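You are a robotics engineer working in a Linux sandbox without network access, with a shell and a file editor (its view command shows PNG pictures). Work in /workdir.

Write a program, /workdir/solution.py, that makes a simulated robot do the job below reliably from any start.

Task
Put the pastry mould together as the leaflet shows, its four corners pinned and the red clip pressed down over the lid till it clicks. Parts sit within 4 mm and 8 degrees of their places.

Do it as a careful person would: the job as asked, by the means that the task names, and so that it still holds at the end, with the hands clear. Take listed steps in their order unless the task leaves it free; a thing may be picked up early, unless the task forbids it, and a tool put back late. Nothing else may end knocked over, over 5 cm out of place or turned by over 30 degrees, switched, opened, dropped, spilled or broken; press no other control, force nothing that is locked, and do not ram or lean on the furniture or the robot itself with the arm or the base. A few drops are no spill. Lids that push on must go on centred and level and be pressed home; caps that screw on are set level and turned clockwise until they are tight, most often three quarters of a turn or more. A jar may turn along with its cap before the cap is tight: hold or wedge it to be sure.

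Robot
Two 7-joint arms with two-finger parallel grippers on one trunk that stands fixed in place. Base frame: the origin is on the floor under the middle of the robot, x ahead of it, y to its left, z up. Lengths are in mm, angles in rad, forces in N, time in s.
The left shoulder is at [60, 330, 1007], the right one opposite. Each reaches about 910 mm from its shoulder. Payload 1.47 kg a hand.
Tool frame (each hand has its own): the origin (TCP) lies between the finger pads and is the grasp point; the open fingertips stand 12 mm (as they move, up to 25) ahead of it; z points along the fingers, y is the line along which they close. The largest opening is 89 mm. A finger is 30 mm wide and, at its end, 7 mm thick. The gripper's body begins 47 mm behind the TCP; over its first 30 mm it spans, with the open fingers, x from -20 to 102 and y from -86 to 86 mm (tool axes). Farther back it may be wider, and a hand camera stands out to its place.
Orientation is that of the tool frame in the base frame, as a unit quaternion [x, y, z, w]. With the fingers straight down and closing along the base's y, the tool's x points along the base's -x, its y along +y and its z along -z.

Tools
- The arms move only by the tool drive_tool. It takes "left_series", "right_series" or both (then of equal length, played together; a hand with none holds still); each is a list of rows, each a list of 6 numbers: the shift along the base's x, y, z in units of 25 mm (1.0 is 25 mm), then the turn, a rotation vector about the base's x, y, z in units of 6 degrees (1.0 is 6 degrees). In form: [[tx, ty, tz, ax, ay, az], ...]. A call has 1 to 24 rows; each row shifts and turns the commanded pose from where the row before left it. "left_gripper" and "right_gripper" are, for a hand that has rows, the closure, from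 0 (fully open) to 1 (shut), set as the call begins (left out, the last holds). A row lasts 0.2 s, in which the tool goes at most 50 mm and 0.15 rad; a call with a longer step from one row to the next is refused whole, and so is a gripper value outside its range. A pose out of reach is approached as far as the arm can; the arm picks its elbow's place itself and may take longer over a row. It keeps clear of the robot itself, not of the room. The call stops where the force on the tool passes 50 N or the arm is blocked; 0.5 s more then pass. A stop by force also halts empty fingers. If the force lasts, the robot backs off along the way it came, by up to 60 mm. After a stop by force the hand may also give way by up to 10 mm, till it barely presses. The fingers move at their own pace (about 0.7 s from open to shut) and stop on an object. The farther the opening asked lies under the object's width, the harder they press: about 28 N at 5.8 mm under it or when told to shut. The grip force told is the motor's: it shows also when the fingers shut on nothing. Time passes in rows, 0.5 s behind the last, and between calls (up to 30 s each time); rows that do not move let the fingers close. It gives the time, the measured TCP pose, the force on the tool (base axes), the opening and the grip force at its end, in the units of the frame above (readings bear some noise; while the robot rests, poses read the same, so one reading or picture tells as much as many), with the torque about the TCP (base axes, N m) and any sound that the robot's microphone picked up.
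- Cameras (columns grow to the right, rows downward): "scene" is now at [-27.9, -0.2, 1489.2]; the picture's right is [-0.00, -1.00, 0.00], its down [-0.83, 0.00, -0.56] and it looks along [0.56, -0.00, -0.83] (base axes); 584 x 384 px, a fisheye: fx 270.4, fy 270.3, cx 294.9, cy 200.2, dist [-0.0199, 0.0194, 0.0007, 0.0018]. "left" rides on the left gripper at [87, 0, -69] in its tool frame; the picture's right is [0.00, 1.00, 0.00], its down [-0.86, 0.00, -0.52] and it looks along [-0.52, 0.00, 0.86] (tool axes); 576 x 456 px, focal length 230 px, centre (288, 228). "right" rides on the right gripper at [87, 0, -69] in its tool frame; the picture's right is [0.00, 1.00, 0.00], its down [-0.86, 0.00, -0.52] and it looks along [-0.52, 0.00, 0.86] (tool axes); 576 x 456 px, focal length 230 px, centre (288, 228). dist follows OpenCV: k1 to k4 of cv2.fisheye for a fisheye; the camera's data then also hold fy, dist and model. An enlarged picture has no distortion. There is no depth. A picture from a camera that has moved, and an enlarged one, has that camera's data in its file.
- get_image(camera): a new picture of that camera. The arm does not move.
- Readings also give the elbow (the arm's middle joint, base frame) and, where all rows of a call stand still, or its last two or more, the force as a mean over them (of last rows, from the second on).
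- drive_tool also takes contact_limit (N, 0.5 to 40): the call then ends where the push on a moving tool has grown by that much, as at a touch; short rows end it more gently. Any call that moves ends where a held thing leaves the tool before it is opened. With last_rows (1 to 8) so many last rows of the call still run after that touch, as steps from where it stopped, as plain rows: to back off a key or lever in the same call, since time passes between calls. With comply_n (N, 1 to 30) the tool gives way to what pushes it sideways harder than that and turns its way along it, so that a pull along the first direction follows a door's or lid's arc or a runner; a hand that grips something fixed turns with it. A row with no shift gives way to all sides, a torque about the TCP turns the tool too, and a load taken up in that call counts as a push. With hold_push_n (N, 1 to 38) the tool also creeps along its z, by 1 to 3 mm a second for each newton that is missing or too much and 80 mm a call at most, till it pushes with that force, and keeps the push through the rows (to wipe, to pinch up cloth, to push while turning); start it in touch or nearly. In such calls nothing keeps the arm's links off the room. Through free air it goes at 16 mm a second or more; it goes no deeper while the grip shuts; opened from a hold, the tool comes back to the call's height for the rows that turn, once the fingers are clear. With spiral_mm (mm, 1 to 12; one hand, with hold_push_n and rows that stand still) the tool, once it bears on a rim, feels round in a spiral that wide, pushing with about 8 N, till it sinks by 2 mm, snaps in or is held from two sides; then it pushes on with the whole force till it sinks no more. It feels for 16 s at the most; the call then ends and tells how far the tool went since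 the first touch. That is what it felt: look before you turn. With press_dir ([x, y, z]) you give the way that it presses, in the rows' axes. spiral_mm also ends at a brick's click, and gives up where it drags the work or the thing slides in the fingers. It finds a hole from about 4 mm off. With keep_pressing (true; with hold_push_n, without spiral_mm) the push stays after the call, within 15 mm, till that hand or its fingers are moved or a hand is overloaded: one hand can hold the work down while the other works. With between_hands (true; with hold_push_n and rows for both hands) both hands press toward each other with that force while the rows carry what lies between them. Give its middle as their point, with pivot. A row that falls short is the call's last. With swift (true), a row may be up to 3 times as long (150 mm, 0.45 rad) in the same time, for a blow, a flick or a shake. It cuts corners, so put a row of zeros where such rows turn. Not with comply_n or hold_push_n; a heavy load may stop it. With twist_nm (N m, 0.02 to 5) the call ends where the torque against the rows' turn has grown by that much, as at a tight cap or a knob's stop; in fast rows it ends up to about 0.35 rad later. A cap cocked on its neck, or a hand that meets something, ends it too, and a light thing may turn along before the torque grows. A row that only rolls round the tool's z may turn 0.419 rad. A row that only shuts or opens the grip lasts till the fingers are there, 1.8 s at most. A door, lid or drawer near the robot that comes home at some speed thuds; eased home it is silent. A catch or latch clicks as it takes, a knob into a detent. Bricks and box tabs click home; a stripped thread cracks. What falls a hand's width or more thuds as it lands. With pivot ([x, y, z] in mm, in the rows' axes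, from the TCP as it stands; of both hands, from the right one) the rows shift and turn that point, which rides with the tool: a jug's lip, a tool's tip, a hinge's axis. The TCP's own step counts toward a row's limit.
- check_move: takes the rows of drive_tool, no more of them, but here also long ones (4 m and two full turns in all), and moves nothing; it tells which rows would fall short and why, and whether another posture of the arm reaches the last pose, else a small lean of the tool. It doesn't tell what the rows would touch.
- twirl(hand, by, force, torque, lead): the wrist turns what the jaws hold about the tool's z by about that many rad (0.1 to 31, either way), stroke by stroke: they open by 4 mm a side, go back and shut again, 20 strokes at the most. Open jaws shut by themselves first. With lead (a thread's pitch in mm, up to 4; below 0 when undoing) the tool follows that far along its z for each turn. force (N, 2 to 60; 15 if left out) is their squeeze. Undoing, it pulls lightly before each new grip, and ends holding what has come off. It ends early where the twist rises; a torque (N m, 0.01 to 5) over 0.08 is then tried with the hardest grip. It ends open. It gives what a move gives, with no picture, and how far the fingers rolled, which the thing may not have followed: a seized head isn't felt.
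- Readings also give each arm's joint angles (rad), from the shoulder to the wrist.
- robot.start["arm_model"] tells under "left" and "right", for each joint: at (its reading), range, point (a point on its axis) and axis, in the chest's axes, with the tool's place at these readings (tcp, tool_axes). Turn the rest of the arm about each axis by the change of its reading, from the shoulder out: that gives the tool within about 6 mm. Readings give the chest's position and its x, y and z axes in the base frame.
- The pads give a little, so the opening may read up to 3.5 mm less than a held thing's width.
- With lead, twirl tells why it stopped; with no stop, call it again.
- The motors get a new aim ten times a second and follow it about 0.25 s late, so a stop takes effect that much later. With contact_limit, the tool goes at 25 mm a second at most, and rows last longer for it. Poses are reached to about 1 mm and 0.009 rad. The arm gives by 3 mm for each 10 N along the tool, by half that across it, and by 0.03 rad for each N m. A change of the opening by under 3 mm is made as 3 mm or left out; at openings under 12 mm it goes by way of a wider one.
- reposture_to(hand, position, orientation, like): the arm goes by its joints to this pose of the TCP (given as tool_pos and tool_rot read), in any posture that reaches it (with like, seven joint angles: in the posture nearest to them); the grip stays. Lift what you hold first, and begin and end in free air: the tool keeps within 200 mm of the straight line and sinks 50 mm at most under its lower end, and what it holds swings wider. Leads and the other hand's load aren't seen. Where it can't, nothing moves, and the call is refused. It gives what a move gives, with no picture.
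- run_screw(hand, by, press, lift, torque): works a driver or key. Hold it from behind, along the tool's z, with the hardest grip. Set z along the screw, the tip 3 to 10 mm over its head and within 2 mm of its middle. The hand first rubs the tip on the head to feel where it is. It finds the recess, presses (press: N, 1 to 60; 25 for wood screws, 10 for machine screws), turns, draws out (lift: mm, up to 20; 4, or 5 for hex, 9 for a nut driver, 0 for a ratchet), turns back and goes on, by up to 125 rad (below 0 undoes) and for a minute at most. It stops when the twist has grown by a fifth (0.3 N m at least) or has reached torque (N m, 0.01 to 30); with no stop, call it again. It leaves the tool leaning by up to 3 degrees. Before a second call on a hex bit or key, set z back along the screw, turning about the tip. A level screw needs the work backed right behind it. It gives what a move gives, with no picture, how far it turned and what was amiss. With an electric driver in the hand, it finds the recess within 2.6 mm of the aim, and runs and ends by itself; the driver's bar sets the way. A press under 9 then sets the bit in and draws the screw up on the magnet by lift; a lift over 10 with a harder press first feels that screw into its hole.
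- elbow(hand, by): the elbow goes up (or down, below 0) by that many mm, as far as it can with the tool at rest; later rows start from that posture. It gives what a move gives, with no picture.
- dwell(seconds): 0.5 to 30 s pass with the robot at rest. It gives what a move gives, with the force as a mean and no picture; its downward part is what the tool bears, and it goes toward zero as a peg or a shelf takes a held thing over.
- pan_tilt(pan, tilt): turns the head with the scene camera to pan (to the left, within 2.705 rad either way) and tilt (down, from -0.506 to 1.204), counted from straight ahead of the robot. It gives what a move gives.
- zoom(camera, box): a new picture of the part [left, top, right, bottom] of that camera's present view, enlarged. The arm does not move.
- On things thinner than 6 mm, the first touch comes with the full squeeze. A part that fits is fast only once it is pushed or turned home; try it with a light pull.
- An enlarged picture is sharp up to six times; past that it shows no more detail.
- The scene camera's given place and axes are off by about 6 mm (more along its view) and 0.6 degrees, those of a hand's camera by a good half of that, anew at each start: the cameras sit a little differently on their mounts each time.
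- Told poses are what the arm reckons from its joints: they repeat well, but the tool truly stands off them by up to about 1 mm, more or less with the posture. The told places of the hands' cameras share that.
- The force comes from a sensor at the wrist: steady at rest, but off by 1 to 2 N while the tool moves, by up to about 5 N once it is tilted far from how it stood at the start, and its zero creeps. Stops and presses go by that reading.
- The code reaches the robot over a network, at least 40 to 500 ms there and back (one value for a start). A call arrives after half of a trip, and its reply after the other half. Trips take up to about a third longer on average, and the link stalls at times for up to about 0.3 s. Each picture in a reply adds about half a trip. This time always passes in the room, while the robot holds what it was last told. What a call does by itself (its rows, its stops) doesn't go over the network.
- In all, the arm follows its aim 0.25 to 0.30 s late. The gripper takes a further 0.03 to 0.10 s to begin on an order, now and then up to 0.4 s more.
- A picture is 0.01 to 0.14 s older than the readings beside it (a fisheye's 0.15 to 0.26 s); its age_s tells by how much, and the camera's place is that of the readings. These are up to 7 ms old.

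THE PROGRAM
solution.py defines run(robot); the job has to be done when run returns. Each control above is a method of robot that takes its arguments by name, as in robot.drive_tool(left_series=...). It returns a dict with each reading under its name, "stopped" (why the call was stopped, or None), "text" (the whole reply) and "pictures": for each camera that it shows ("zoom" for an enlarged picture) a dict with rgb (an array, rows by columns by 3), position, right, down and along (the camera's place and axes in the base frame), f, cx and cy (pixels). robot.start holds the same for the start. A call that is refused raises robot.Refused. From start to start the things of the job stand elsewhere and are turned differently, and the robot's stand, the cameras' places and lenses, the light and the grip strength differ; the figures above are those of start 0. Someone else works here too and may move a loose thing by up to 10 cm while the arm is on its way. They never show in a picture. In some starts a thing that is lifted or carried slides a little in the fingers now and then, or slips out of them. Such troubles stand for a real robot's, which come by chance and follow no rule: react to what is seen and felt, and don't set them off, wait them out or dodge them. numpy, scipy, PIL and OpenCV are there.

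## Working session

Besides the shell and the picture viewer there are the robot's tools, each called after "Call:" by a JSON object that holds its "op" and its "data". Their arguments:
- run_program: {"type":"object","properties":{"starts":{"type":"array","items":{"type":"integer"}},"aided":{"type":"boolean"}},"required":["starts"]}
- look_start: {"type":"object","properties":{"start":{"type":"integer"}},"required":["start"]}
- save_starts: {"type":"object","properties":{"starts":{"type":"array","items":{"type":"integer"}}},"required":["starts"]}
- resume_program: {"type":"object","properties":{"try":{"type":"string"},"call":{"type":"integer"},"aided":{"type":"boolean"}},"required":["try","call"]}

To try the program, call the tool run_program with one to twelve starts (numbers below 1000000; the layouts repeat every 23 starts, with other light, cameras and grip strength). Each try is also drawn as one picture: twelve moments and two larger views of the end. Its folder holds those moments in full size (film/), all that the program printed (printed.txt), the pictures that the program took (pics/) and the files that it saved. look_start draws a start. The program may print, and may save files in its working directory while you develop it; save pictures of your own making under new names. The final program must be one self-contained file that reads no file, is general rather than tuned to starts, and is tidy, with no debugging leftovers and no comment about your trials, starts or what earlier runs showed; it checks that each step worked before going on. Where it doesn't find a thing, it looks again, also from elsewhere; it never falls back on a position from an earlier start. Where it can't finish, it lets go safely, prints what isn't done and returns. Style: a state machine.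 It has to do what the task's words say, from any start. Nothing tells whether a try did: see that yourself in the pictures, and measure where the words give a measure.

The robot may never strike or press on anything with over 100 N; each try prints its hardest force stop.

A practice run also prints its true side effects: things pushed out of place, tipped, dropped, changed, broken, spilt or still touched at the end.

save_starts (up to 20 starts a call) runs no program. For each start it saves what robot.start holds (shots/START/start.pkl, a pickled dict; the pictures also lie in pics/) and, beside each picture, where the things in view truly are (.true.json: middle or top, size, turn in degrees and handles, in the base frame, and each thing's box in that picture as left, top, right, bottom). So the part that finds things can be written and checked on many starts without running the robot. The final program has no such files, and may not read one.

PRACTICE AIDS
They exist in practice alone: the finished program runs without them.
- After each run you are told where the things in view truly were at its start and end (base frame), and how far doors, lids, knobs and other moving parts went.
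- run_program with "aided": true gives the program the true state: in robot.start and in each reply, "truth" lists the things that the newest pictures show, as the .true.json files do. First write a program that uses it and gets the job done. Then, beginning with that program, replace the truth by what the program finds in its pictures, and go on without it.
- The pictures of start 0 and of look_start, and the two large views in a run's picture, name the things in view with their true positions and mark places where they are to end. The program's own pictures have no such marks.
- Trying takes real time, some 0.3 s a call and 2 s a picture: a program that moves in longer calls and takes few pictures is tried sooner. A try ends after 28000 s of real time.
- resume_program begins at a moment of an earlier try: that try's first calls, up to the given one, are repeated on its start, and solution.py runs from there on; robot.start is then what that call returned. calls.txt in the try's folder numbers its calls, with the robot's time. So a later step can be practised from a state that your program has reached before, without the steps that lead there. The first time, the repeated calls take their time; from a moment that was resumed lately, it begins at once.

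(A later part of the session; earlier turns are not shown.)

```bash
cd /workdir; sed -n 331,640p dev/src/70_job.py
```

```text
        half = self.part.shape.radius + 30
        return [self.arm.look(self.part.centre - 0.3 * half * Z, half), self.rig.glance(self.sole.centre + 50 * Z)]

    # -- deciding

    def choose(self):
        """Pick the next part, and the way to take it."""
        if not self.all_of(SOLE):
            return self.survey
        if not self.places:
            return self.prepare
        self.place = place = next((place for place in self.places if not place.part), None)
        if place is None:
            return self.finish
        place.attempts += 1
        if place.attempts > MOST_ATTEMPTS:
            return self.give_up
        for later in reversed(self.places):
            if later.part and not all(need.part for need in later.needs):
                later.part, place.attempts = None, place.attempts - 1
                return self.choose
        goal, riders = place.goal(self.sole), self.riders
        strays = [thing for thing in riders if thing.shape is not place.shape]
        if strays and self.plan(strays[:1], None):
            return self.approach
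        parts = [thing for thing in self.loose if thing.shape is place.shape]
        parts.sort(key=lambda part: np.linalg.norm(part.centre - goal[:3, 3]))
        if not parts:
            return self.survey
        first = [part for part in parts if part in riders]
        return self.approach if self.plan(first, [goal]) or self.plan(parts, [goal]) else self.make_room(parts)

    def prepare(self):
        """Clear the sole, and lay it crosswise where both arms reach all of it."""
        sole, self.preparations = self.sole, self.preparations + 1
        if self.preparations > 2 * MOST_ATTEMPTS:
            return self.give_up
        if self.riders:
            return self.approach if self.plan(self.riders, None) else self.make_room(self.riders)
        return self.approach if self.plan([sole], self.sites()) else self.make_room([sole])

    def make_room(self, parts):
        """No grip was found: put the nearest thing aside, or else look again."""
        def gap(thing):
            return min(distances(part.skin[::3], [thing], 80).min() for part in parts)

        near = sorted((thing for thing in self.loose if thing not in parts and gap(thing) < 45), key=gap)
        if self.plan(near, None):
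            return self.approach
        self.part = parts[0]
        raise Trouble(f"no hand can take the {self.part.shape.name}")

    def plan(self, parts, goals):
        """Find a grip on one of the parts that leads to the goals (None: aside), the plainest way first."""
        planner = self.planner

        def direct(pick):
            option = planner.place(pick.arm, self.part, inv(pick.grip.T), pick.grip.width, self.goals)
            return option and option[0]

        def passed(pick):
            return planner.meeting(pick.arm, self.part, inv(pick.grip.T), pick.grip.width, self.goals) and 0.0

        for tip, onward, self.part in itertools.product((None, 0, 87), (direct, passed), parts):
            self.is_aside = tip is not None
            if (goals is None and tip is None or self.part.shape is SOLE and self.is_aside
                    or tip == 0 and self.part.shape is PIN or tip and self.part.shape.symmetry):
                continue
            self.goals = self.aside(self.part, tip) if self.is_aside else goals
            self.pick = planner.pick(self.part, onward)
            if self.pick:
                return True
        return False

    # -- handling

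    def approach(self):
        """Go over the part and see that it, and what stands round it, is still there."""
        rig, part, pick = self.rig, self.part, self.pick
        self.arm = arm = pick.arm
        rig.other(arm).park()
        views = []
        if tilt_of(part.T) > 10 or part.shape is SOLE:
            views += arm.inspect(part.centre, part.shape.radius + 25, (120, 240), 220)
        arm.open(pick.gap)
        arm.travel(backed(pick.tool(part), HOVER))
        views += [arm.look(part.centre, part.shape.radius + 25), rig.glance(part.centre, 200)]
        before = part.T
        if not self.confirm(part, views):
            raise Trouble(f"the {part.shape.name} is not where it was")
        for thing in self.loose:
            if thing is not part and thing not in self.doubted and self.is_gone(thing, views[-1:]):
                self.doubted.append(thing)
                raise Trouble(f"the {thing.shape.name} is not where it was")
        if apart(before, part.T)[1] > 25 or self.planner.opening(pick, part, 0.5) is None:
            return self.choose
        return self.grasp

    def grasp(self):
        rig, arm, part, pick = self.rig, self.arm, self.part, self.pick
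        grip, tool = pick.grip, pick.tool(part)
        arm.open(min(pick.gap, self.planner.opening(pick, part, 0.5)))
        arm.drive(backed(tool, 45))
        touched = arm.feel(backed(tool, -9 if grip.feel else 0), 16 if grip.feel else 6)
        short = (inv(tool) @ arm.T)[2, 3]
        if touched and short < (-7 if grip.feel else -3.5):
            raise Trouble(f"the hand met something on its way to the {part.shape.name}")
        felt = arm.height(arm.T) - FLOOR
        if touched and part.shape is SOLE and abs(felt) < 2.5:
            rig.table += felt
        if touched:
            arm.drive(backed(arm.aim, 0.5 + max(0, tip_ahead(grip.width) - tip_ahead(arm.gap))
                             + (arm.gap - grip.width) / 4 * abs(math.sin(grip.skew * DEG))))
        arm.seize(part, grip)
        if part.shape is SOLE:
            arm.drive(shifted(arm.aim, 28 * Z), 6)
        elif arm.drive(shifted(arm.aim, LIFT * Z), 5, 8):
            raise Trouble(f"the {part.shape.name} is stuck")
        return self.carry

    def carry(self):
        """With the part in hand: on to its goal, or to the other hand."""
        arm, part, planner = self.arm, self.part, self.planner
        option = planner.place(arm, part, arm.hold, arm.width, self.goals)
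        if option:
            self.goal = option[1]
            return self.set_down if self.is_aside or part.shape is SOLE else self.insert
        self.meeting = planner.meeting(arm, part, arm.hold, arm.width, self.goals)
        if self.meeting:
            return self.hand_over
        raise Trouble(f"the {part.shape.name} cannot be set down as it is held")

    def hand_over(self):
        rig, part, giver = self.rig, self.part, self.arm
        taker, (give, grip) = rig.other(giver), self.meeting
        half = part.shape.radius + 20
        giver.travel(give)
        views = [giver.look(part.centre, half), rig.glance(part.centre)]
        self.gauge(giver, views)
        taker.open(grip.gaps[0])
        taker.travel(backed(part.T @ grip.T, HOVER))
        self.gauge(giver, views + [taker.look(part.centre, half)])
        tool = part.T @ grip.T
        taker.drive(backed(tool, 50))
        if taker.feel(tool, 6) and apart(taker.T, tool)[0] > 4:
            taker.drive(backed(tool, HOVER))
            raise Trouble(f"the {taker.side} hand met something at the {part.shape.name}")
        taker.seize(part, grip)
        self.arm = taker
        giver.let_go()
        giver.park()
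        return self.carry

    def set_down(self):
        """Put the part on the bare worktop."""
        arm, part = self.arm, self.part
        arm.travel(shifted(self.goal, 30 * Z) @ inv(arm.hold))
        if part.shape is not SOLE:
            self.gauge(arm, [arm.look(part.centre, part.shape.radius + 25), self.rig.glance(part.centre)])
            arm.drive(shifted(self.goal, 20 * Z) @ inv(arm.hold), 5, 5)
        arm.feel(shifted(self.goal, -8 * Z) @ inv(arm.hold), 16, 7 if part.shape is SOLE else 3)
        arm.let_go()
        return self.calibrate if part.shape is SOLE else self.seek

    def tool_at(self, shift):
        """The tool's pose with the part shifted so from its place."""
        goal = self.place.goal(self.sole)
        relabel = min(symmetries(self.part.shape), key=lambda symmetry: apart(goal @ symmetry, self.goal)[1])
        return goal @ pose(shift) @ relabel @ inv(self.arm.hold)

    def line_up(self, station):
        """Measure the part against the mould, and bring it to the station."""
        arm, part, doubts = self.arm, self.part, 0
        for _ in range(4):
            amiss = [thing for thing in self.gauge(arm, self.mould_views(), True) if thing not in self.doubted]
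            doubts = doubts + 1 if amiss else 0
            if doubts == 2:
                self.doubted += amiss
                raise Trouble(f"the {amiss[0].shape.name} has left its place")
            off, turned = apart(part.T, self.tool_at(station) @ arm.hold)
            if turned > 3 and not self.planner.place(arm, part, arm.hold, arm.width, self.goals):
                raise Trouble(f"the {part.shape.name} has slid too far in the hand")
            arm.drive(self.tool_at(station), 4, 4)
            if off < 2 and turned < 1.5 and not amiss:
                return

    def insert(self):
        """Bring the part down into its place, measuring it against the mould at each station."""
        arm, part, place = self.arm, self.part, self.place
        arm.travel(self.tool_at(place.stations[0]))
        self.line_up(place.stations[0])
        for station in place.stations[1:]:
            if arm.drive(self.tool_at(station), 4, 4):
                raise Trouble(f"the {part.shape.name} met something over its place")
            self.line_up(station)
        last = place.stations[-1]
        for nudge in NUDGES:
            arm.trim(self.tool_at((*nudge, last[2])), arm.hold[:3, 3])
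            arm.drive(self.tool_at((*nudge, -4)), 1, 2)
            height = place.misfit(part, self.sole)[0][2]
            if height < place.gate:
                if height > 2 and part.shape is not CLIP:
                    arm.drive(self.tool_at((*nudge, -3)), 1, 5)
                return self.press if part.shape is CLIP else self.release
            arm.drive(self.tool_at((*nudge, last[2])), 3)
            self.line_up(last)
        raise Trouble(f"the {part.shape.name} does not go into its place")

    def press(self):
        """Push the clip down till it clicks; if nothing is heard, a light pull tells whether it holds."""
        arm = self.arm
        self.clicked = any(arm.push_down(force) for force in (10, 18, 28, 38))
        arm.drive(shifted(arm.aim, -0.5 * Z + arm.read("ft_force")[2] * 0.1 * Z), 1)
        if not self.clicked:
            arm.drive(shifted(arm.aim, 2 * Z), 1)
            self.clicked = arm.drive(shifted(arm.aim, 12 * Z), 0.5, 4)
            if not self.clicked:
                return self.insert
        return self.release

    def release(self):
        """Let go, and see that the part sits as it should."""
        part, place = self.part, self.place
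        self.arm.let_go()
        views = self.mould_views()
        worth = place.track(part, self.sole, views, self.without(part), np.arange(-12, 25, 1.5))
        if worth < 0.8 * enough(part.shape) or not place.holds(part, self.sole):
            raise Trouble(f"the {part.shape.name} is not seen in its place")
        place.part, self.doubted = part, []
        if self.watch_mould(views):
            raise Trouble("the mould seems to have been disturbed")
        return self.choose

    # -- trouble and the end

    def recover(self):
        """Put down what is held, draw back and look again."""
        for arm in sorted(self.rig.arms, key=lambda arm: arm.held is not None):
            if arm.held and self.rig.other(arm).held is not arm.held:
                self.put_away(arm)
            elif arm.held:
                arm.let_go()
            elif arm.height(arm.T) < 125:
                arm.open(max(arm.gap, 14))
                arm.draw_back()
        return self.seek if self.part and self.rig.worktop else self.survey

    def put_away(self, arm):
        """Set the held part on a free spot, as well as the hold allows; what is stuck stays."""
        self.part = part = arm.held
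        rise = min(25, TRAVEL_HEIGHTS[0] - arm.height(arm.aim))
        if rise < 1 or not arm.drive(shifted(arm.aim, rise * Z), 1.5, 4):
            as_held = pose(rot=part.T[:3, :3]) @ pose(-part.shape.centre)
            as_held = shifted(as_held, -Z * apply(as_held, part.shape.skin)[:, 2].min())
            tips = (87, 48) if part.shape is PIN else (0, 87) if part.shape is CHIMNEY else (0,)
            for goals in [self.aside(part, tip) for tip in tips] + [self.free_spots(part, as_held, 30)[:60:6]]:
                option = self.planner.place(arm, part, arm.hold, arm.width, goals)
                route = option and arm.route(shifted(option[1], 30 * Z) @ inv(arm.hold))
                if route:
                    arm.follow(route)
                    break
            arm.feel(shifted(arm.aim, Z * (self.rig.table - 10 - part.skin[:, 2].min())), 25, 3)
        arm.let_go()

    def finish(self):
        """Look the finished mould over from all sides."""
        arm, middle = self.arm, self.sole.centre + 55 * Z
        arm.open(FULL_GAP)
        views = arm.inspect(middle, 130, (90, 180, 270), 260, 30)
        arm.park()
        amiss = self.watch_mould(views + [self.rig.glance(middle)])
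        if amiss:
            self.part = amiss[0]
            raise Trouble(f"the {self.part.shape.name} has left its place")
        print("The mould is put together.")

    def give_up(self):
        """Let go safely and tell what is left to do."""
        for arm in self.rig.arms:
            try:
                if arm.held:
                    self.put_away(arm)
                arm.park()
            except Trouble as trouble:
                print(f"The {arm.side} arm stays where it is: {trouble}.")
        left = [place.shape.name for place in self.places if not place.part]
        print("Not done:", ", ".join(left) if self.places else "the whole mould")


def run(robot):
    Job(robot).run()
```

```bash
cd /workdir; wc -l dev/*.py; cat dev/mock.py; echo ------; cat dev/drop.py; echo ------; cat dev/hook.py
```

```text
    7 dev/build.py
   59 dev/cover.py
   21 dev/det.py
   26 dev/drop.py
   16 dev/dry.py
   33 dev/dv.py
    9 dev/ed.py
   47 dev/exp_lib.py
   22 dev/fit1.py
   52 dev/fit2.py
  101 dev/geo0.py
  132 dev/hook.py
   54 dev/lib0.py
  151 dev/mock.py
   17 dev/mont.py
   23 dev/phys.py
    8 dev/resume.py
   36 dev/rv.py
   17 dev/sc.py
    9 dev/st.py
   18 dev/sum.py
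  858 total
# offline stand-in: mock.py layout seed [slip rate] [move rate] [scatter] -> /tmp/mock/L_S/
import sys,os,glob,pickle,random,time,traceback
os.environ['OMP_NUM_THREADS']='1'
L,SEED=int(sys.argv[1]),int(sys.argv[2]); SLIP,MOVE,SCAT=(list(map(float,sys.argv[3:]))+[0,0,0])[:3]
D='/tmp/mock/%d_%d'%(L,SEED); os.makedirs(D,exist_ok=True); os.chdir(D)
src=''.join(open(p).read() for p in sorted(glob.glob('/workdir/dev/src/*.py')))+open('/workdir/dev/hook.py').read()+(open('/workdir/dev/drop.py').read() if os.environ.get('DROP') else '')
open('sol.py','w').write(src); exec(compile(src,'sol.py','exec')); cv2.setNumThreads(1)
rnd=np.random.default_rng(SEED)
RGB=dict(wood=(215,165,110),green=(70,115,75),red=(190,35,30),gold=(200,150,30),black=(35,35,44),steel=(200,196,192),white=(240,236,232))
def render(T,f,cx,cy,size,things,near):
    W,H=size; v,u=np.indices((H,W),np.float32); d=np.dstack([(u-cx)/f,(v-cy)/f,np.ones_like(u)])@T[:3,:3].T.astype('f4'); o=T[:3,3]
    z=np.where(d[...,2]<-.01,(740-o[2])/np.minimum(d[...,2],-.01),1e5); p=o+z[...,None]*d
    on=(p[...,0]>near)&(p[...,0]<1060)&(p[...,1]>-540)&(p[...,1]<850)
    im=np.where(on[...,None],np.float32(RGB['wood']),np.float32((60,30,25))); z=np.where(on,z,1e5)
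    for th in things:
        sh=th.shape; sol=list(sh.solids)+[m for m in getattr(sh,'drawn',[]) if m not in sh.solids and m.radii]
        base=next((s.colour for s in sh.solids if s.colour),'black') if sh is not PIN else 'steel'
        if sh is LEAFLET: sol=[box(210,1,(0,282),'white',0,turn(X,-20))]
        for s in sol:
            M=th.T@s.T; h=s.half.copy()
            if s.radii: h[:2]=max(s.radii)
            q=apply(inv(T)@M,h*np.array(list(itertools.product((-1,1),repeat=3))))
            if q[:,2].min()<3: continue
            px=q[:,:2]/q[:,2:]*f+(cx,cy); a=np.maximum(px.min(0),0).astype(int); b=np.minimum(px.max(0)+2,size).astype(int)
            if (b<=a).any(): continue
            sl=np.s_[a[1]:b[1],a[0]:b[0]]; e=apply(inv(M),o).astype('f4'); w=d[sl]@M[:3,:3].astype('f4')+1e-9
            t1,t2=(-h-e)/w,(h-e)/w; lo=np.minimum(t1,t2); t,t9=lo.max(2),np.maximum(t1,t2).min(2); n=np.eye(3)[lo.argmax(2)]; dark=1
            if s.radii:
                k=(s.radii[1]-s.radii[0])/(2*h[2]); r0=np.mean(s.radii)+k*e[2]
                A=w[...,0]**2+w[...,1]**2-(k*w[...,2])**2; B=w[...,0]*e[0]+w[...,1]*e[1]-r0*k*w[...,2]; Q=B*B-A*(e[0]**2+e[1]**2-r0**2)
                ts=(-B-np.sqrt(np.maximum(Q,0)))/A; ps=e+ts[...,None]*w; pc=e+lo[...,2:]*w; rc=np.hypot(pc[...,0],pc[...,1])
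                cap=rc<np.mean(s.radii)+k*pc[...,2]; side=(Q>0)&(np.abs(ps[...,2])<h[2])
                t=np.where(cap,lo[...,2],ts); t9=np.where(cap|side,1e9,-1); n=np.where(cap[...,None],Z,unit(ps*(1,1,0)))
                for end,r in s.bores: dark=np.where(cap&(rc<r)&(pc[...,2]*end>0),.55,dark)
                if s not in sh.solids: dark=.25
            hit=(t<t9)&(t>0)&(t<z[sl]); z[sl][hit]=t[hit]
            shade=(.5+.55*np.abs(n@(M[:3,:3].T@unit(np.array([.2,.45,.85])))))*dark*(1 if s.colour else .9)
            im[sl][hit]=(shade[...,None]*RGB[s.colour or base])[hit]
    return np.clip(cv2.GaussianBlur(im,(0,0),.8)+rnd.normal(0,1.5,(H,W,1)),0,255).astype('u1')
class Mock:
    class Refused(Exception): pass
    def __init__(s):
        s.start=pickle.load(open('/workdir/shots/%d/start.pkl'%L,'rb')); s.r=dict(s.start); s.clock=0; s.n=0
        s.things=[Thing(_SH[n],T) for n,T in pickle.load(open('/workdir/data/scene%d.pkl'%L,'rb'))[0]]
        s.sole=s.things[0]; s.near=s.things[1].centre[0]-340; s.seated={}
        class R: robot=s; readings=s.r
        s.arms={h:Arm(R,h,k) for h,k in(('left',1),('right',-1))}; s.held={}
        s.err={c:step_pose(rnd.normal(0,1,6)*np.repeat([m,a*DEG],3)) for c,m,a in(('left',2,.2),('right',2,.2),('scene',3.5,.35))}
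        for th in s.things[3:]:
            if th.shape in TIPS and rnd.random()<SCAT: s.drop(th,100)
    def others(s,th): return [t for t in s.things if t is not th]
    def drop(s,th,far,keep=False):
        s.seated.pop(th,None); c=th.centre
        for k in range(3000):
            tips=TIPS[th.shape]+FALLEN.get(th.shape,()); tip=87 if th.shape is PIN else rnd.choice([t for t in tips if t!=40])
            rest=resting(th.shape,tip)
            if keep: rest=pose(rot=th.T[:3,:3])@pose(-th.shape.centre); rest=shifted(rest,-Z*apply(rest,th.shape.skin)[:,2].min())
            T=pose((*(c[:2]+rnd.normal(0,far*(1+k/300)/2,2)),740))@turn(Z,rnd.normal(0,20) if keep else rnd.uniform(0,360))@rest
            for up in(0,12):
                P=apply(shifted(T,up*Z),th.shape.skin); boards=[b for b in s.things if b.shape in BASES[1:]]
                if P[:,0].min()>s.near+10 and P[:,0].max()<790 and -470<P[:,1].min() and P[:,1].max()<620 and distances(P+.5*Z,s.others(th)).min()>0.4 and distances(P+Z,[t for t in s.others(th) if t not in boards]).min()>4 and(not up or (distances(P*(1,1,0)+745*Z,boards)<0).mean()>.8):
                    th.T=shifted(T,up*Z); _log('  ** now',_desc(th)); return
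    def seat(s,th,lateral,height):
        for p in leaflet_steps(s.sole):
            if p.shape is th.shape:
                sh,a=p.misfit(th,s.sole)
                if np.hypot(*sh[:2])<lateral and a<8 and -6<sh[2]<height: return p,sh
        return None,None
    def free(s,th):
        p,sh=s.seat(th,3,4)
        if p: th.T=min((p.goal(s.sole)@y for y in symmetries(th.shape)),key=lambda T:apart(T,th.T)[1]); s.seated[th]=p; return
        T=min((squared(th,r,740) for r in rests(th.shape)),key=lambda T:apart(T,th.T)[0]/5+apart(T,th.T)[1]/10)
        if apart(T,th.T)[0]<8 and apart(T,th.T)[1]<15 and not(th.shape is PIN and tilt_of(T)<10): th.T=T
        elif th.shape is PIN and tilt_of(th.T)<8 and distances(th.skin[-5:],[s.things[1]]).min()<0: pass
        else:
            if th.skin[:,2].min()>765: _log('  ** DROPPED',_desc(th))
            s.drop(th,15)
    def put(s,h,T):
        s.r[h+'_tool_pos']=T[:3,3].copy(); s.r[h+'_tool_rot']=Rotation.from_matrix(T[:3,:3]).as_quat()
        if h in s.held: s.held[h][0].T=T@s.held[h][1]
    def depth(s,h):
        a=s.arms[h]; th=s.held.get(h,[None])[0]; o=[t for t in s.things if t is not th]
        def deep(P,o): return -min(distances(P,o,3).min(),P[:,2].min()-740)
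        d=deep(apply(a.T,hand_shape(round(a.gap)).skin),o+s.arms['left' if h=='right' else 'right'].body())
        if th:
            p,sh=s.seat(th,2.3,100)
            if th.shape is PIN and tilt_of(th.T)<8: o=[t for t in o if t.shape is not LID_BOARD]
            d=max(d,-sh[2] if p else deep(th.skin,o))
        return d
    def reply(s,stopped=None,text='',**k):
        s.n+=1; s.clock+=1.5
        if rnd.random()<MOVE:
            th=rnd.choice([t for t in s.things if t.shape in TIPS])
            if th not in s.seated and th.shape is not PIN and all(np.linalg.norm(a.T[:3,3]-th.centre)>150 for a in s.arms.values()): _log('  ** moved',_desc(th)); s.drop(th,90,True)
        return dict(s.r,stopped=stopped,text=text,clock=s.clock,pictures=k)
    def mishap(s,h):
        if h in s.held and len({id(v[0]) for v in s.held.values()})==len(s.held) and s.held[h][0].shape is not SOLE and rnd.random()<SLIP:
            th,H=s.held[h]
            if rnd.random()<.5: s.held[h]=th,pose((rnd.normal(0,2),0,abs(rnd.normal(0,2))))@turn(Y,rnd.normal(0,4))@H; s.put(h,s.arms[h].T); _log('  ** slid')
            else: del s.held[h]; _log('  ** slipped',_desc(th)); s.drop(th,50); s.r[h+'_finger_gap']=0; return 'the held thing left the tool'
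    def grip(s,h,gap):
        a=s.arms[h]
        if h in s.held and gap>a.gap+1:
            th=s.held.pop(h)[0]
            if all(v[0] is not th for v in s.held.values()): s.free(th)
        elif h in s.held: return
        elif gap<1:
            c=[(inv(th.T@y@g.pick)@a.T,th,y,g) for th in s.things if th.shape in GRIPS and np.linalg.norm(th.centre-a.T[:3,3])<130 for g in GRIPS[th.shape] for y in symmetries(th.shape)]
            c=[(apart(e[0],np.eye(4))[0]/6+apart(e[0],np.eye(4))[1]/(12 if not e[1].shape.symmetry else 5),*e) for e in c if np.linalg.norm(e[0][:3,3])<12]
            if c and min(e[0] for e in c)<2.2:
                _,res,th,y,g=min(c,key=lambda e:e[0]); res=pose(res[:3,3]*(1,0,1),spin(rotvec(res[:3,:3])*(0,1,0)))
                s.held[h]=th,inv(y@g.T@res); gap=g.width-.3; s.seated.pop(th,None); s.put(h,a.T)
        s.r[h+'_finger_gap']=gap
    def drive_tool(s,contact_limit=None,hold_push_n=None,press_dir=None,**k):
        h='left' if 'left_series' in k else 'right'; a=s.arms[h]; rows=np.array(k[h+'_series']); stop=None
        if len(rows)>24 or np.linalg.norm(rows[:,:3],axis=1).max()>2 or np.linalg.norm(rows[:,3:],axis=1).max()*6*DEG>.15: raise s.Refused('step')
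        if h+'_gripper' in k: s.grip(h,88.8*(1-k[h+'_gripper']))
        if hold_push_n: return s.reply(text='heard: snap' if hold_push_n>20 else '')
        d0=max(0,s.depth(h)); worst=0
        for row in rows:
            A=a.T; B=pose(A[:3,3]+25*row[:3],spin(row[3:]*6*DEG)@A[:3,:3])
            for T in between(A,B,max(1,math.ceil(apart(A,B)[0]/(.8 if contact_limit else 8)))):
                s.put(h,T); d=s.depth(h); worst=max(worst,d-d0)
                if contact_limit and d>d0+.3: stop='the force on the tool changed by as much as was asked'; break
            if stop: break
        if worst>1.5: _log('  ** COLLISION %.1f'%worst)
        q,miss=a.chain.solve(a.T[None],a.q[None],12); s.r[h+'_joint angles']=q[0]
        if miss[0]>3 or abs(q[0,6])>a.chain.high[6]: _log('  ** OUT OF REACH',miss,q)
        return s.reply(stop or(s.mishap(h) if np.abs(rows).sum()>1 else None))
    def reposture_to(s,hand,position,orientation,like):
        a=s.arms[hand]; worst=-9
        for T in a.chain.forward(np.linspace(a.q,like,30))[0]: s.put(hand,T); worst=max(worst,s.depth(hand))
        if worst>0: _log('  ** COLLISION swing %.1f'%worst)
        s.put(hand,pose(position,Rotation.from_quat(orientation).as_matrix())); s.r[hand+'_joint angles']=np.array(like)
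        return s.reply(s.mishap(hand))
    def pan_tilt(s,**k): return s.reply()
    def dwell(s,**k): return s.reply()
    def get_image(s,camera): return s.reply(scene=s.start['pictures']['scene'])
    def zoom(s,camera,box):
        lens=s.start['pictures'][camera]; P=(np.reshape(box,(2,2))-(lens['cx'],lens['cy']))/lens['f']
        if camera=='scene':
            T=pose_of(lens); c=P.mean(0); r=np.linalg.norm(c)+1e-9; c=c*math.tan(r)/r; half=(P[1]-P[0])/2/math.cos(r)**1.5; P=np.array([c-half,c+half]); size=(584,584)
        else: T=s.arms[camera].T@s.arms[camera].camera; size=(576,456)
        f=size[0]/(P[1,0]-P[0,0]); cx,cy=-f*P[0]
        rgb=render(T@s.err[camera],f,cx,cy,size,s.things+[Thing(hand_shape(round(a.gap)),a.T) for a in s.arms.values()],s.near)
        if os.environ.get('PICS'): cv2.imwrite('%d.png'%(s.n+1),rgb[...,::-1])
        return s.reply(zoom=dict(rgb=rgb,position=T[:3,3],right=T[:3,0],down=T[:3,1],along=T[:3,2],f=f,cx=cx,cy=cy))
m=Mock(); t0=time.time(); sys.stdout=open('printed.txt','w')
try: run(m)
except Exception: traceback.print_exc(file=sys.stdout)
print('MOCK seated %d/12 calls %d %.0fs'%(len(m.seated),m.n,time.time()-t0)); sys.stdout.flush()
------
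# ---- dev only: forced drops; start//1000: 1 sole+walls, 2 pins, 3 lid/clip/chimneys without pins
import re as _re
_START=int(_re.findall(r'\d+',_os.getcwd())[-1]); _MODE=_START//1000; _RND=np.random.default_rng(_START)
_QUOTA={1:{SOLE:1,LONG:2,SHORT:2},2:{PIN:2},3:{LID:3,CLIP:2,CHIMNEY:2}}[_MODE]; _DROPS={}
MOST_ATTEMPTS,MOST_SURVEYS,MOST_TROUBLES=9,9,40
_follow=Arm.follow
def follow(self,route):
    job=_S.job; swings=[k for k,(_,q) in enumerate(route) if q is not None]
    key=self.held and (self.held.shape,id(job.place))
    if not self.held or not swings or _DROPS.get(key,0)>=_QUOTA.get(self.held.shape,0) or _RND.random()<.15: return _follow(self,route)
    _DROPS[key]=_DROPS.get(key,0)+1; k=_RND.choice(swings); _follow(self,route[:k]); part=self.held
    u=_RND.uniform(.05,.85); q0=self.q; q=q0+u*(route[k][1]-q0); A,B=self.chain.forward(np.array([q,q+.05*(route[k][1]-q0)]))[0]
    self.swing(A,q); d=unit((B-A)[:3,3]*(1,1,0)); w=self.width; _log('  ** forced drop',_desc(part)); self.held=None
    try: self.rows(shifted(self.aim,50*d),2,**{self.side+'_gripper':float(max(0,1-(w+14)/FULL_GAP))})
    except Trouble: pass
    self.open(0)
    raise Trouble(f"the {part.shape.name} slipped (forced)")
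Arm.follow=follow
_steps=leaflet_steps
def leaflet_steps(sole):
    keep={1:(LONG,SHORT),2:(LONG,SHORT,PIN),3:(LONG,SHORT,LID,CLIP,CHIMNEY)}[_MODE]
    return [p for p in _steps(sole) if p.shape in keep]
_choose=Job.choose
def choose(self):
    return self.give_up if self.rig.readings['clock']>1700 else _choose(self)
Job.choose=choose
------
# ---- dev only: logging
import time as _t, pickle as _pk
np.set_printoptions(precision=1,suppress=True,linewidth=200)
_LOG=open('log.txt','w'); _VIEWS=[]
def _log(*a): print(*a,file=_LOG,flush=True)
class _S: n=0; job=None; truth={}; sounds=[]; stock={}
_TN={'mould sole':SOLE,'long mould wall':LONG,'short mould wall':SHORT,'corner pin':PIN,'mould lid':LID,'pastry chimney':CHIMNEY,'lid clip':CLIP}
_call=Rig.call
def call(self,control,**a):
    _S.n+=1
    try: r=_call(self,control,**a)
    except Refusal:
        _S.n-=1; _log('     REFUSED',control,*((np.round(self.readings[a['hand']+'_joint angles'],2).tolist(),np.round(a['like'],2).tolist()) if 'like' in a else ())); raise
    if control=='zoom' and r.get('truth'): _S.truth[_S.n]=r['truth']
    snd=['| '+l for l in r['text'].split('\n') if 'heard' in l.lower() or 'sound' in l.lower()]
    if control in('drive_tool','reposture_to') :
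        h=a.get('hand') or ('left' if 'left_series' in a else 'right')
        _log('     #%d %.0fs %s %s n%s %s'%(_S.n,r['clock'],control[:5],h[0],len(a.get(h+'_series',[])),{k:v for k,v in a.items() if k in('contact_limit','hold_push_n')} or ''),r[h+'_tool_pos'],'F',r[h+'_ft_force'],'gap',r[h+'_finger_gap'],('TOUCH' if 'as was asked' in r['stopped'] else 'STOP '+r['stopped'][:150]) if r['stopped'] else '',*snd)
    elif snd: _log('     #%d'%_S.n,*snd)
    return r
Rig.call=call
_zoom=Rig.zoom
def zoom(self,camera,mount,*a):
    v=_zoom(self,camera,mount,*a); v.n=_S.n; v.cam=camera; return v
Rig.zoom=zoom
def _desc(th): return '%s %s yaw %.1f tilt %.1f'%(th.shape.name,th.centre,yaw_of(th.T),tilt_of(th.T))
def _dump(tag,views,things):
    _VIEWS.append((tag,_S.n,[(v.n,v.cam,v.T,v.told,v.mount.wood,[(next(k for k,s in (('fore',FOREARM),('upper',UPPER_ARM),(None,h.shape)) if s is h.shape) or round(2*abs(h.shape.solids[0].T[1,3])-6.5),h.T) for h in v.hands]) for v in views],[(t.shape.name,t.T.copy()) for t in things if hasattr(t.shape,'name')]))
    _pk.dump(_VIEWS,open('fits.pkl','wb'))
def _wrap(name):
    f=getattr(Job,name)
    def g(self,*a,**k):
        _S.job=self; t=_t.process_time()
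        if name in _SAVE: _save(self,name)
        if name in('release','press'): _log('  height',self.part.shape.name,self.place.misfit(self.part,self.sole)[0])
        _log('== %s #%d'%(name,_S.n),self.part.shape.name if self.part else '')
        try: r=f(self,*a,**k)
        except Trouble as e: _log('!! TROUBLE',e); raise
        if name in('choose','prepare') and r==self.approach:
            p=self.pick; _log('  plan',_desc(self.part),p.arm.side,'w',p.grip.width,'gap',p.gap,'skew',p.grip.skew,'feel',p.grip.feel,'lean %.0f cost %.1f'%(lean_of(p.tool(self.part)),p.cost),'aside',self.is_aside,'%.1fs'%(_t.process_time()-t))
        if name in('calibrate','survey'): _log('  table %.1f'%self.rig.table,*[np.r_[m.error[:3],m.error[3:]/DEG*10] for m in(self.rig.head,self.rig.left.mount,self.rig.right.mount)],_desc(self.sole) if self.all_of(SOLE) else '')
        if name=='finish':
            for p in self.places:
                if p.part: _log('  final',p.shape.name,*p.misfit(p.part,self.sole))
        return r
    setattr(Job,name,g)
for _n in 'survey seek calibrate prepare choose approach grasp carry hand_over set_down insert press release recover finish give_up put_away'.split():
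    if hasattr(Job,_n): _wrap(_n)
_bf=best_fit
def best_fit(views,shape,guesses,others,spread=None):
    r=_bf(views,shape,guesses,others,spread); _S.bf=[round(m,2) for m,_ in r[:3]]; return r
_confirm=Job.confirm
def confirm(self,thing,views):
    b=thing.T; r=_confirm(self,thing,views); _log('  confirm',_desc(thing),'moved %.1f %.1f'%apart(b,thing.T),*_S.bf,r); _dump('confirm',views,self.rig.things); return r
Job.confirm=confirm
_gone=Job.is_gone
def is_gone(self,thing,views,*a):
    _S.bf=None; r=_gone(self,thing,views,*a)
    if _S.bf and _S.bf[0]<0.33: _log('  gone?',_desc(thing),*_S.bf,r)
    return r
Job.is_gone=is_gone
_gauge=Job.gauge
def gauge(self,arm,views,mould=False):
    b=arm.hold
    try: r=_gauge(self,arm,views,mould)
    finally: _dump('gauge',views,self.rig.things)
    d=arm.hold@inv(b); c=apply(b,arm.held.shape.centre)
    _log('  gauge #%d'%_S.n,'d',apply(d,c)-c,rotvec(d[:3,:3])/DEG,'m %.2f'%merit(views,arm.held,self.rig.things),'sole %.2f'%merit(views,self.sole,self.rig.things) if mould else '',*(self.place.misfit(arm.held,self.sole)[:1] if mould else ()),'wob',*[np.r_[v.error[:3],v.error[3:]/DEG*10] for v in views if mould])
    return r
Job.gauge=gauge
_stock=Job.take_stock
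def take_stock(self,views,low,high):
    old=list(self.rig.things); t0=_t.process_time(); _stock(self,views,low,high)
    for th in self.rig.things:
        if th not in old: _log('  found',_desc(th),'%.2f'%merit(views,th,self.rig.things))
    for th in old:
        if th not in self.rig.things: _log('  lost',_desc(th))
    tr={(t['name'],*t['centre']):t for v in views for t in _S.truth.get(v.n,[]) if t['name'] in _TN}
    _S.stock[_S.n]=(list(tr.values()),low,high,[(t.shape.name,t.T.copy()) for t in old if hasattr(t.shape,'name')]); _pk.dump(_S.stock,open('truth.pkl','wb'))
    for t in tr.values():
        c=[th for th in self.rig.things if th.shape is _TN[t['name']]]; th=min(c,key=lambda th:np.linalg.norm(th.centre-t['centre'])) if c else None
        if not th or np.linalg.norm(th.centre-t['centre'])>6 or abs(tilt_of(th.T)-t['tilt'])>8: _log('  ** WRONG',t['name'],t['centre'],t['yaw'],t['tilt'],'<>',th and _desc(th))
    _log("  stock %.0fs"%(_t.process_time()-t0)); _dump('stock',views,self.rig.things)
Job.take_stock=take_stock
_mv=Job.mould_views
def mould_views(self):
    v=_mv(self); _S.mv=v; return v
Job.mould_views=mould_views
_rel=Job.release
def release(self):
    try: return _rel(self)
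    finally: _dump('release',_S.mv,self.rig.things); _log('  misfit',*self.place.misfit(self.part,self.sole),'OK' if self.place.part else 'NOT OK','m %.2f'%merit(_S.mv,self.part,self.rig.things))
Job.release=release

_wm=Job.watch_mould
def watch_mould(self,views,*a):
    b={id(p):p.centre for p in self.seated}; r=_wm(self,views,*a)
    for pl in self.places:
        if pl.part and (pl.part in r or np.linalg.norm(pl.part.centre-b[id(pl.part)])>1.5): _log('  watch',_desc(pl.part),pl.part.centre-b[id(pl.part)],*pl.misfit(pl.part,self.sole),'m %.2f'%merit(views,pl.part,self.rig.things),'AMISS' if pl.part in r else '')
    if not a: _dump('watch',views,self.rig.things)
    return r
Job.watch_mould=watch_mould
_mf=Job.tool_at
import os as _os
_SAVE='choose approach grasp carry insert press release recover finish survey'.split()
_SH={s.name:s for s in (SOLE,LONG,SHORT,PIN,LID,CHIMNEY,CLIP,WALL_BOARD,LID_BOARD,LEAFLET)}; _SH['unseen']=UNSEEN
class _P(_pk.Pickler):
    def persistent_id(s,o):
        if o is _S.job.rig.robot: return 'robot'
        if isinstance(o,type) and globals().get(o.__name__) is o and not o.__module__.startswith(('numpy','scipy')): return 'cls'+o.__name__
        if isinstance(o,Shape): return o.name
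        if o is UNSEEN: return 'unseen'
        if isinstance(o,np.ndarray) and o.ndim==3 and o.dtype==np.uint8: return 'img%d,%d'%o.shape[:2]
def _save(job,name):
    _os.makedirs('st',exist_ok=True)
    try:
        with open('st/%d_%s.pkl'%(_S.n,name),'wb') as f: _P(f).dump(job)
    except Exception as e: _log('save failed',repr(e))
def _load(path,robot):
    class U(_pk.Unpickler):
        def persistent_load(s,k):
            if k=='robot': return robot
            if k.startswith('cls'): return globals()[k[3:]]
            if k.startswith('img'): return np.zeros((*map(int,k[3:].split(',')),3),np.uint8)
            return _SH[k]
        def find_class(s,m,n): return globals()[n] if n in globals() and isinstance(globals()[n],type) and not m.startswith(('numpy','scipy')) else super().find_class(m,n)
    return U(open(path,'rb')).load()
def _resume(robot,path):
    job=_load(path,robot); n,name=_os.path.basename(path)[:-4].split('_',1); _S.n=int(n); _S.job=job
    for k,v in vars(Job.__new__(Job)).items(): job.__dict__.setdefault(k,v)
    job.rig.readings.update({k:v for k,v in robot.start.items() if k!='pictures'})
    return job,name
```

```bash
cd /workdir; cat dev/cover.py; echo ------; cat dev/phys.py; echo ------; cat dev/det.py; echo -----; cat dev/dv.py; echo -----; cat dev/rv.py; echo ----; cat dev/sum.py; cat dev/ed.py
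```

```text
# planner coverage: cover.py shape tip n [layout]
exec(open('/workdir/dev/det.py').read().split("if __name__")[0])
NAMES={s.name:s for s in (SOLE,LONG,SHORT,PIN,LID,CHIMNEY,CLIP,WALL_BOARD,LID_BOARD,LEAFLET)}
def scene(L,moved=True):
    job=Job(Fake(L)); things,low,inside=pickle.load(open('/workdir/data/scene%d.pkl'%L,'rb'))
    job.rig.things=[Thing(NAMES[n],T) for n,T in things]; job.worktop=job.rig.worktop=Worktop.__new__(Worktop); job.worktop.low,job.worktop.inside=low,inside
    for t in job.rig.things:
        if not t.shape.symmetry: t.T=levelled(t.T,np.eye(4))
    for a in job.rig.arms:
        job.rig.readings.update({a.side+'_tool_pos':a.home[:3,3],a.side+'_tool_rot':Rotation.from_matrix(a.home[:3,:3]).as_quat(),a.side+'_joint angles':a.chain.postures([a.home])[0][0]}); a.aim=a.T
    if moved:
        job.sole.T=job.free_spots(job.sole,turn(Z,90),30)[0]; job.places=leaflet_steps(job.sole)
    return job
def upto(job,shape,k):
    """seat everything before the k-th place of this shape"""
    place=[p for p in job.places if p.shape is shape][k]
    for p in job.places[:job.places.index(place)]:
        p.part=[t for t in job.loose if t.shape is p.shape][0]; p.part.T=p.goal(job.sole)
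    return place,[t for t in job.loose if t.shape is shape][0]
def scatter(job,th,tip,rnd):
    s=job.sole.centre
    while True:
        T=pose((rnd.uniform(s[0]-90,720),rnd.uniform(*((s[1]-150,520) if th.shape in(LONG,SHORT) else (-380,s[1]+180))),740))@turn(Z,rnd.uniform(0,360))@resting(th.shape,tip)
        boards=[b for b in job.rig.things if b.shape in BASES[1:]]
        for up in(0,12):
            P=apply(shifted(T,up*Z),th.shape.skin)
            if job.worktop.inset(P).min()>0 and distances(P+.5*Z,job.without(th)).min()>.4 and distances(P+Z,[t for t in job.without(th) if t not in boards]).min()>1 and(not up or (distances(P*(1,1,0)+745*Z,boards)<0).mean()>.8):
                th.T=shifted(T,up*Z)
                if not th.shape.symmetry: th.T=levelled(th.T,np.eye(4))
                return
def tell(job,ok):
    if not ok: return 'FAIL'
    p=job.pick; d=job.planner.place(p.arm,job.part,inv(p.grip.T),p.grip.width,job.goals)
    return ('aside' if job.is_aside else 'goal')+('' if d else '+pass')+' w%d%s'%(p.grip.width,'f'*p.grip.feel)
def why(job,th,goals):
    from collections import Counter
    pl=job.planner; c=Counter(); best={}
    for p in pl.picks(th):
        tool=p.tool(th); g=p.grip; key='%s w%d lean%d'%(p.arm.side[0],g.width,round(lean_of(tool),-1))
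        if pl.opening(p,th,1.2) is None:
            T=backed(tool,3.5*g.feel); h=hand_shape(round(g.gaps[-1])); P=[apply(backed(T,d),h.skin) for d in(0,12,30,70)]+[apply(tool,hand_shape(round(g.width)).skin)]
            l=[(min((distances(q,[t])-h.margin).min() for q in P[:4])-1.2*(t.shape not in BASES and t is not th),t.shape.name if t is not th else 'self') for t in job.rig.things]+[(min((q[:,2]-740-h.margin).min() for q in P[:4]),'table')]
            d,n=min(l); r=n if d<0 else 'closed/skew'
            best[key,r]=max(best.get((key,r),-99),round(d,1))
        else: r='OK' if pl.place(p.arm,th,inv(g.T),g.width,goals) else 'OKpass' if pl.meeting(p.arm,th,inv(g.T),g.width,goals) else 'no onward'
        c[key,r]+=1
    for k,v in c.items(): print('  ',*k,v,best.get(k,''))
if __name__=='__main__':
    from collections import Counter
    N=int(sys.argv[1])
    for a in sys.argv[2:]:
        name,tip=a.split(':'); shape=globals()[name]; rnd=np.random.default_rng(1); c=Counter(); t0=time.time(); bad=[]
        for k in range(N):
            job=scene((6,9,13,8)[k%4]); n=len([p for p in job.places if p.shape is shape]); place,th=upto(job,shape,rnd.integers(n)); scatter(job,th,float(tip),rnd)
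            r=tell(job,job.plan([th],[place.goal(job.sole)])); c[r]+=1
            if r=='FAIL':
                o=min(job.without(th),key=lambda t:distances(th.skin+2*Z,[t],99).min()+20*(t.shape in BASES[1:] and th.skin[:,2].min()>748))
                bad.append('%d(%d,%d %s %.0f)'%(k,*th.centre[:2],o.shape.name,distances(th.skin+2*Z,[o],99).min()))
        print(a,dict(c),'%.1fs'%((time.time()-t0)/N),*bad,flush=True)
------
# exec after sources: my own drop model (offline only)
import mujoco
_MASS={'sole':.95,'long wall':.1,'short wall':.036,'lid':.1,'clip':.04,'pin':.02,'chimney':.015}
def _geoms(shape,free):
    out=[]; vol=[np.prod(s.half)*(8 if s.radii is None else 6.28)*(.15 if s.colour=='black' and shape is not SOLE else 1) for s in shape.solids]
    for s,v in zip(shape.solids,vol):
        if shape is LEAFLET and s.colour: continue
        q=Rotation.from_matrix(s.T[:3,:3]).as_quat()[[3,0,1,2]]
        size=s.half if s.radii is None else (np.mean(s.radii),s.half[2])
        out.append('<geom type="%s" size="%s" pos="%s" quat="%s" %s/>'%('box' if s.radii is None else 'cylinder',' '.join('%g'%(x/1e3) for x in size),' '.join('%g'%(x/1e3) for x in s.T[:3,3]),' '.join(map(str,q)),'mass="%g"'%(_MASS[shape.name]*v/sum(vol)) if free else ''))
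    return ''.join(out)
def fall(things,free,vel=(0,0,0),omega=(0,0,0),secs=2.5,table=740):
    """free[0] gets the velocity; poses of the free things are updated"""
    b=''
    for th in list(free)+[t for t in things if t not in free and hasattr(t.shape,'name')]:
        q=Rotation.from_matrix(th.T[:3,:3]).as_quat()[[3,0,1,2]]
        b+='<body pos="%s" quat="%s">%s%s</body>'%(' '.join('%g'%(x/1e3) for x in th.T[:3,3]-(0,0,table)),' '.join(map(str,q)),'<freejoint/>' if th in free else '',_geoms(th.shape,th in free))
    m=mujoco.MjModel.from_xml_string('<mujoco><option timestep="0.001" cone="elliptic"/><default><geom friction="0.5 0.002 0.00012" condim="6" solref="0.004 0.7"/></default><worldbody><geom type="plane" size="2 2 .1"/>%s</worldbody></mujoco>'%b)
    d=mujoco.MjData(m); d.qvel[:3]=np.array(vel)/1e3; d.qvel[3:6]=omega
    mujoco.mj_step(m,d,int(secs*1000))
    for k,th in enumerate(free):
        p=d.qpos[7*k:7*k+7]; T=pose(p[:3]*1e3+(0,0,table),Rotation.from_quat(p[[4,5,6,3]]).as_matrix())
        th.T=T if th.shape.symmetry else levelled(T,np.eye(4))
------
# offline detection test: det.py starts...
exec(open('/workdir/dev/dv.py').read())
cv2.setNumThreads(1)
class Fake:
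    class Refused(Exception): pass
    def __init__(s,n): s.start=pickle.load(open(f'/workdir/shots/{n}/start.pkl','rb'))
def near(th,truth):
    c=[(np.linalg.norm(th.centre-t['centre']),t) for t in truth if SH.get(t['name']) is th.shape]
    if not c: return ''
    d,t=min(c,key=lambda e:e[0]); dy=(yaw_of(th.T)-t['yaw']+180)%360-180
    if th.shape.symmetry<360: dy=(dy+90)%180-90 if th.shape.symmetry else 0
    bad=d>7 or abs(tilt_of(th.T)-t['tilt'])>6 or abs(dy)>3
    return '[BAD d%.0f t%.0f/%d dy%.0f]'%(d,tilt_of(th.T),t['tilt'],dy) if bad else ''
if __name__=='__main__':
  for s in map(int,sys.argv[1:]):
    views,truth,mounts=load(s); t0=time.time()
    job=Job(Fake(s)); rig=job.rig; rig.head,rig.left.mount,rig.right.mount=mounts['scene'],mounts['left'],mounts['right']
    vs=[v for v in views if v.tag in('scene','survey')]
    ok=job.first_sight(vs); job.take_stock(vs,*WHOLE_TOP)
    print(s,ok,len(rig.things),' '.join('%s%s%.2f'%(t.shape.name[:2],near(t,truth) if t.shape not in BASES[1:] else '',merit(vs,t,rig.things)) for t in rig.things if t.shape is not LEAFLET).replace('0.','.'),'leaf',job.all_of(LEAFLET)[0].T[:2,3].round(),round(yaw_of(job.all_of(LEAFLET)[0].T)),'%.0fs'%(time.time()-t0),flush=True)
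    pickle.dump(([(t.shape.name,t.T) for t in rig.things],rig.worktop.low,rig.worktop.inside),open('/workdir/data/scene%d.pkl'%s,'wb'))
-----
import sys,time,pickle,importlib.util,glob
src=''.join(open(p).read() for p in sorted(glob.glob('/workdir/dev/src/*.py')))
import os; open('/tmp/sol_dev%d.tmp'%os.getpid(),'w').write(src); os.replace('/tmp/sol_dev%d.tmp'%os.getpid(),'/tmp/sol_dev.py'); sys.path.insert(0,'/tmp'); sys.dont_write_bytecode=True
from sol_dev import *
np.set_printoptions(precision=2,suppress=True,linewidth=170)
STARTS=[0,1,2,4,5,6,7,8,9,12,13,17,19]
SH={'mould sole':SOLE,'long mould wall':LONG,'short mould wall':SHORT,'corner pin':PIN,'mould lid':LID,'pastry chimney':CHIMNEY,'lid clip':CLIP,'mould wall board':WALL_BOARD,'mould lid board':LID_BOARD}
def load(s):
    data,truth=pickle.load(open(f'/workdir/data/{s}.pkl','rb'))
    mounts={'scene':Mount(5,0.5),'left':Mount(2.5,0.3),'right':Mount(2.5,0.3)}
    views=[]
    for p in data:
        p['rgb']=cv2.imdecode(p['rgb'],1)
        if p['tag']=='wide': continue
        v=View(p,mounts[p['cam']],[Thing(hand_shape(round(p['gap'])),p['tool'])] if 'tool' in p else [])
        v.tag=p['tag']; v.cam=p['cam']; v.of=p.get('of'); views.append(v)
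    for m in mounts.values(): m.balance([v for v in views if v.mount is m and v.tag in('scene','survey')],740)
    return views,truth,mounts
def from_truth(t):
    sh=SH[t['name']]; T=pose(t['centre'])@turn(Z,t['yaw'])@pose(-sh.centre)
    return Thing(sh,T)
def overlay(view,things,gamma=1,others=True):
    im=(255*(view.rgb[...,::-1]/255.)**gamma).astype('u1').copy()
    for th in things:
        rest=[t for t in things if t is not th]
        pts=view.visible(th,bulk_of(rest if others else [])).points
        for u,v in view.project(apply(th.T,pts))[0]: cv2.circle(im,(int(u*8),int(v*8)),7,(255,0,255),-1,cv2.LINE_AA,3)
    return im
def sheet(ims,cols,sc,out='/tmp/m.png'):
    ims=[cv2.resize(i,None,fx=sc,fy=sc,interpolation=cv2.INTER_AREA) for i in ims]
    H=max(i.shape[0] for i in ims); W=max(i.shape[1] for i in ims); M=np.zeros((-(-len(ims)//cols)*H,cols*W,3),'u1')
    for k,i in enumerate(ims): M[k//cols*H:k//cols*H+i.shape[0],k%cols*W:k%cols*W+i.shape[1]]=i
    cv2.imwrite(out,M)
-----
# exec after dv.py: run viewer
import os,json
NAMES={s.name:s for s in (SOLE,LONG,SHORT,PIN,LID,CHIMNEY,CLIP,WALL_BOARD,LID_BOARD,LEAFLET)}
class Run:
    def __init__(s,d):
        s.d=d if d.startswith('/') else sorted(glob.glob('/workdir/runs/'+d+'*'))[0]
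        s.fits=pickle.load(open(s.d+'/fits.pkl','rb'))
        zc=[int(l.split()[0]) for l in open(s.d+'/calls.txt') if l.split()[-1]=='zoom']
        zp=sorted(glob.glob(s.d+'/pics/*_zoom.png'),key=lambda p:int(os.path.basename(p).split('_')[0]))
        for k in [int(l.split()[0][1:]) for l in open(s.d+'/log.txt') if ' refused ' in l and l.lstrip()[0]=='#']: zc=[c+(c>=k) for c in zc]
        s.pic=dict(zip(zc,zp)); s.mounts={}
    def view(s,rec):
        n,cam,T,told,wood,hands=rec
        p=json.load(open(s.pic[n][:-3]+'json')); p['rgb']=cv2.imread(s.pic[n])[...,::-1].copy()
        m=s.mounts.setdefault(cam,Mount(6,.6) if cam=='scene' else Mount(3.5,.35)); m.wood=wood
        v=View(p,m,[Thing({'fore':FOREARM,'upper':UPPER_ARM}.get(k) or hand_shape(k),H) for k,H in hands])
        d=inv(v.told)@T; m.error=np.r_[d[:3,3],rotvec(d[:3,:3])]; v.n=n; v.cam=cam; v.fitted=m.error.copy(); return v
    def at(s,n,tag=None,k=-1):
        f=[f for f in s.fits if f[1]==n and tag in(None,f[0])][k]
        return [s.view(r) for r in f[2]],[Thing(NAMES[a],T) for a,T in f[3]]
    def show(s,ns,cols=4,sc=.7,gamma=.7,zoom=1,out='/tmp/m.png',tag=None,plain=False):
        ims=[]
        for n in ns:
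            vs,ths=s.at(n,tag)
            for v in vs:
                v.mount.error=v.fitted
                im=overlay(v,[] if plain else [t for t in ths if v.shows(t) and t.shape is not LEAFLET],gamma); cv2.putText(im,'%d'%v.n,(3,14),0,.5,(0,255,255),1); ims.append(im)
        sheet(ims,cols,sc,out)
def crop(v,things,pt,half,size=400,gamma=.8,dots=True):
    c,q=v.project(np.array(pt,float)); h=v.f*half/q[2]; k=size/2/h
    M=np.array([[k,0,size/2-k*c[0]],[0,k,size/2-k*c[1]]])
    im=cv2.warpAffine((255*(v.rgb[...,::-1]/255.)**gamma).astype('u1'),M,(size,size),flags=cv2.INTER_CUBIC)
    for th in things if dots else ():
        pts=v.visible(th,bulk_of([t for t in things if t is not th])).points
        for u,w in v.project(apply(th.T,pts))[0]@M[:,:2].T+M[:,2]: cv2.circle(im,(int(u*8),int(w*8)),8,(255,0,255),-1,cv2.LINE_AA,3)
    cv2.putText(im,str(getattr(v,'n','')),(3,14),0,.5,(0,255,255),1); return im
----
import sys,glob,re
# compact log: sum.py run-prefix [level]
lv=int(sys.argv[2]) if len(sys.argv)>2 else 0
for d in sorted(glob.glob('/tmp/mock/'+sys.argv[1][1:] if sys.argv[1][0]=='m' else '/workdir/runs/'+sys.argv[1]+'*')):
    print('#####',d.split('/')[-1]); last=''
    for l in open(d+'/log.txt'):
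        l=l.rstrip()
        if l.startswith('=='): last=l
        if l.startswith('  plan'):
            l=re.sub(r'yaw | skew 0| feel False| aside False| cost|\.\d(?=[ \]])|\.(?=[ \]])','',l); l=re.sub(' +',' ',l)
            if lv or re.search('skew|feel|aside',l) : print(last.split()[2],l[:130])
        elif l.startswith(('!!','  **')): print(last,l[:170])
        elif l.startswith('  misfit'):
            if lv or 'NOT' in l: print('   ',last[11:],re.sub(r'(\.\d)\d+',r'\1',l))
        elif l.startswith('  lost') or (lv>1 and l.startswith('  found')) or (lv and l.startswith('  final')): print(re.sub(r'(\.\d)\d+',r'\1',l))
        elif lv and re.match('== (hand_over|set_down|survey|seek|put_away|press)',l): print('   ',l)
    t=open(d+'/printed.txt').read().strip().split('\n')
    print('  >>',*( [x[:200] for x in t[-8:]] if any('Traceback' in x for x in t) else [x[:200] for x in t[-2 if t[-1].startswith('MOCK') else -1:]]),sep='\n  ' if any('Traceback' in x for x in t) else ' ')
def sub(p,a,b):
    import glob
    p=glob.glob('/workdir/dev/src/%s*'%p)[0] if len(p)==2 else p
    s=open(p).read(); assert s.count(a)==1,(p,a,s.count(a)); open(p,'w').write(s.replace(a,b))
def cut(p,a,z,b):
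    """replace from a up to (not including) z"""
    import glob
    p=glob.glob('/workdir/dev/src/%s*'%p)[0] if len(p)==2 else p
    s=open(p).read(); assert s.count(a)==1,(p,a,s.count(a)); i=s.index(a); j=s.index(z,i+1) if z else len(s); open(p,'w').write(s[:i]+b+s[j:])
```

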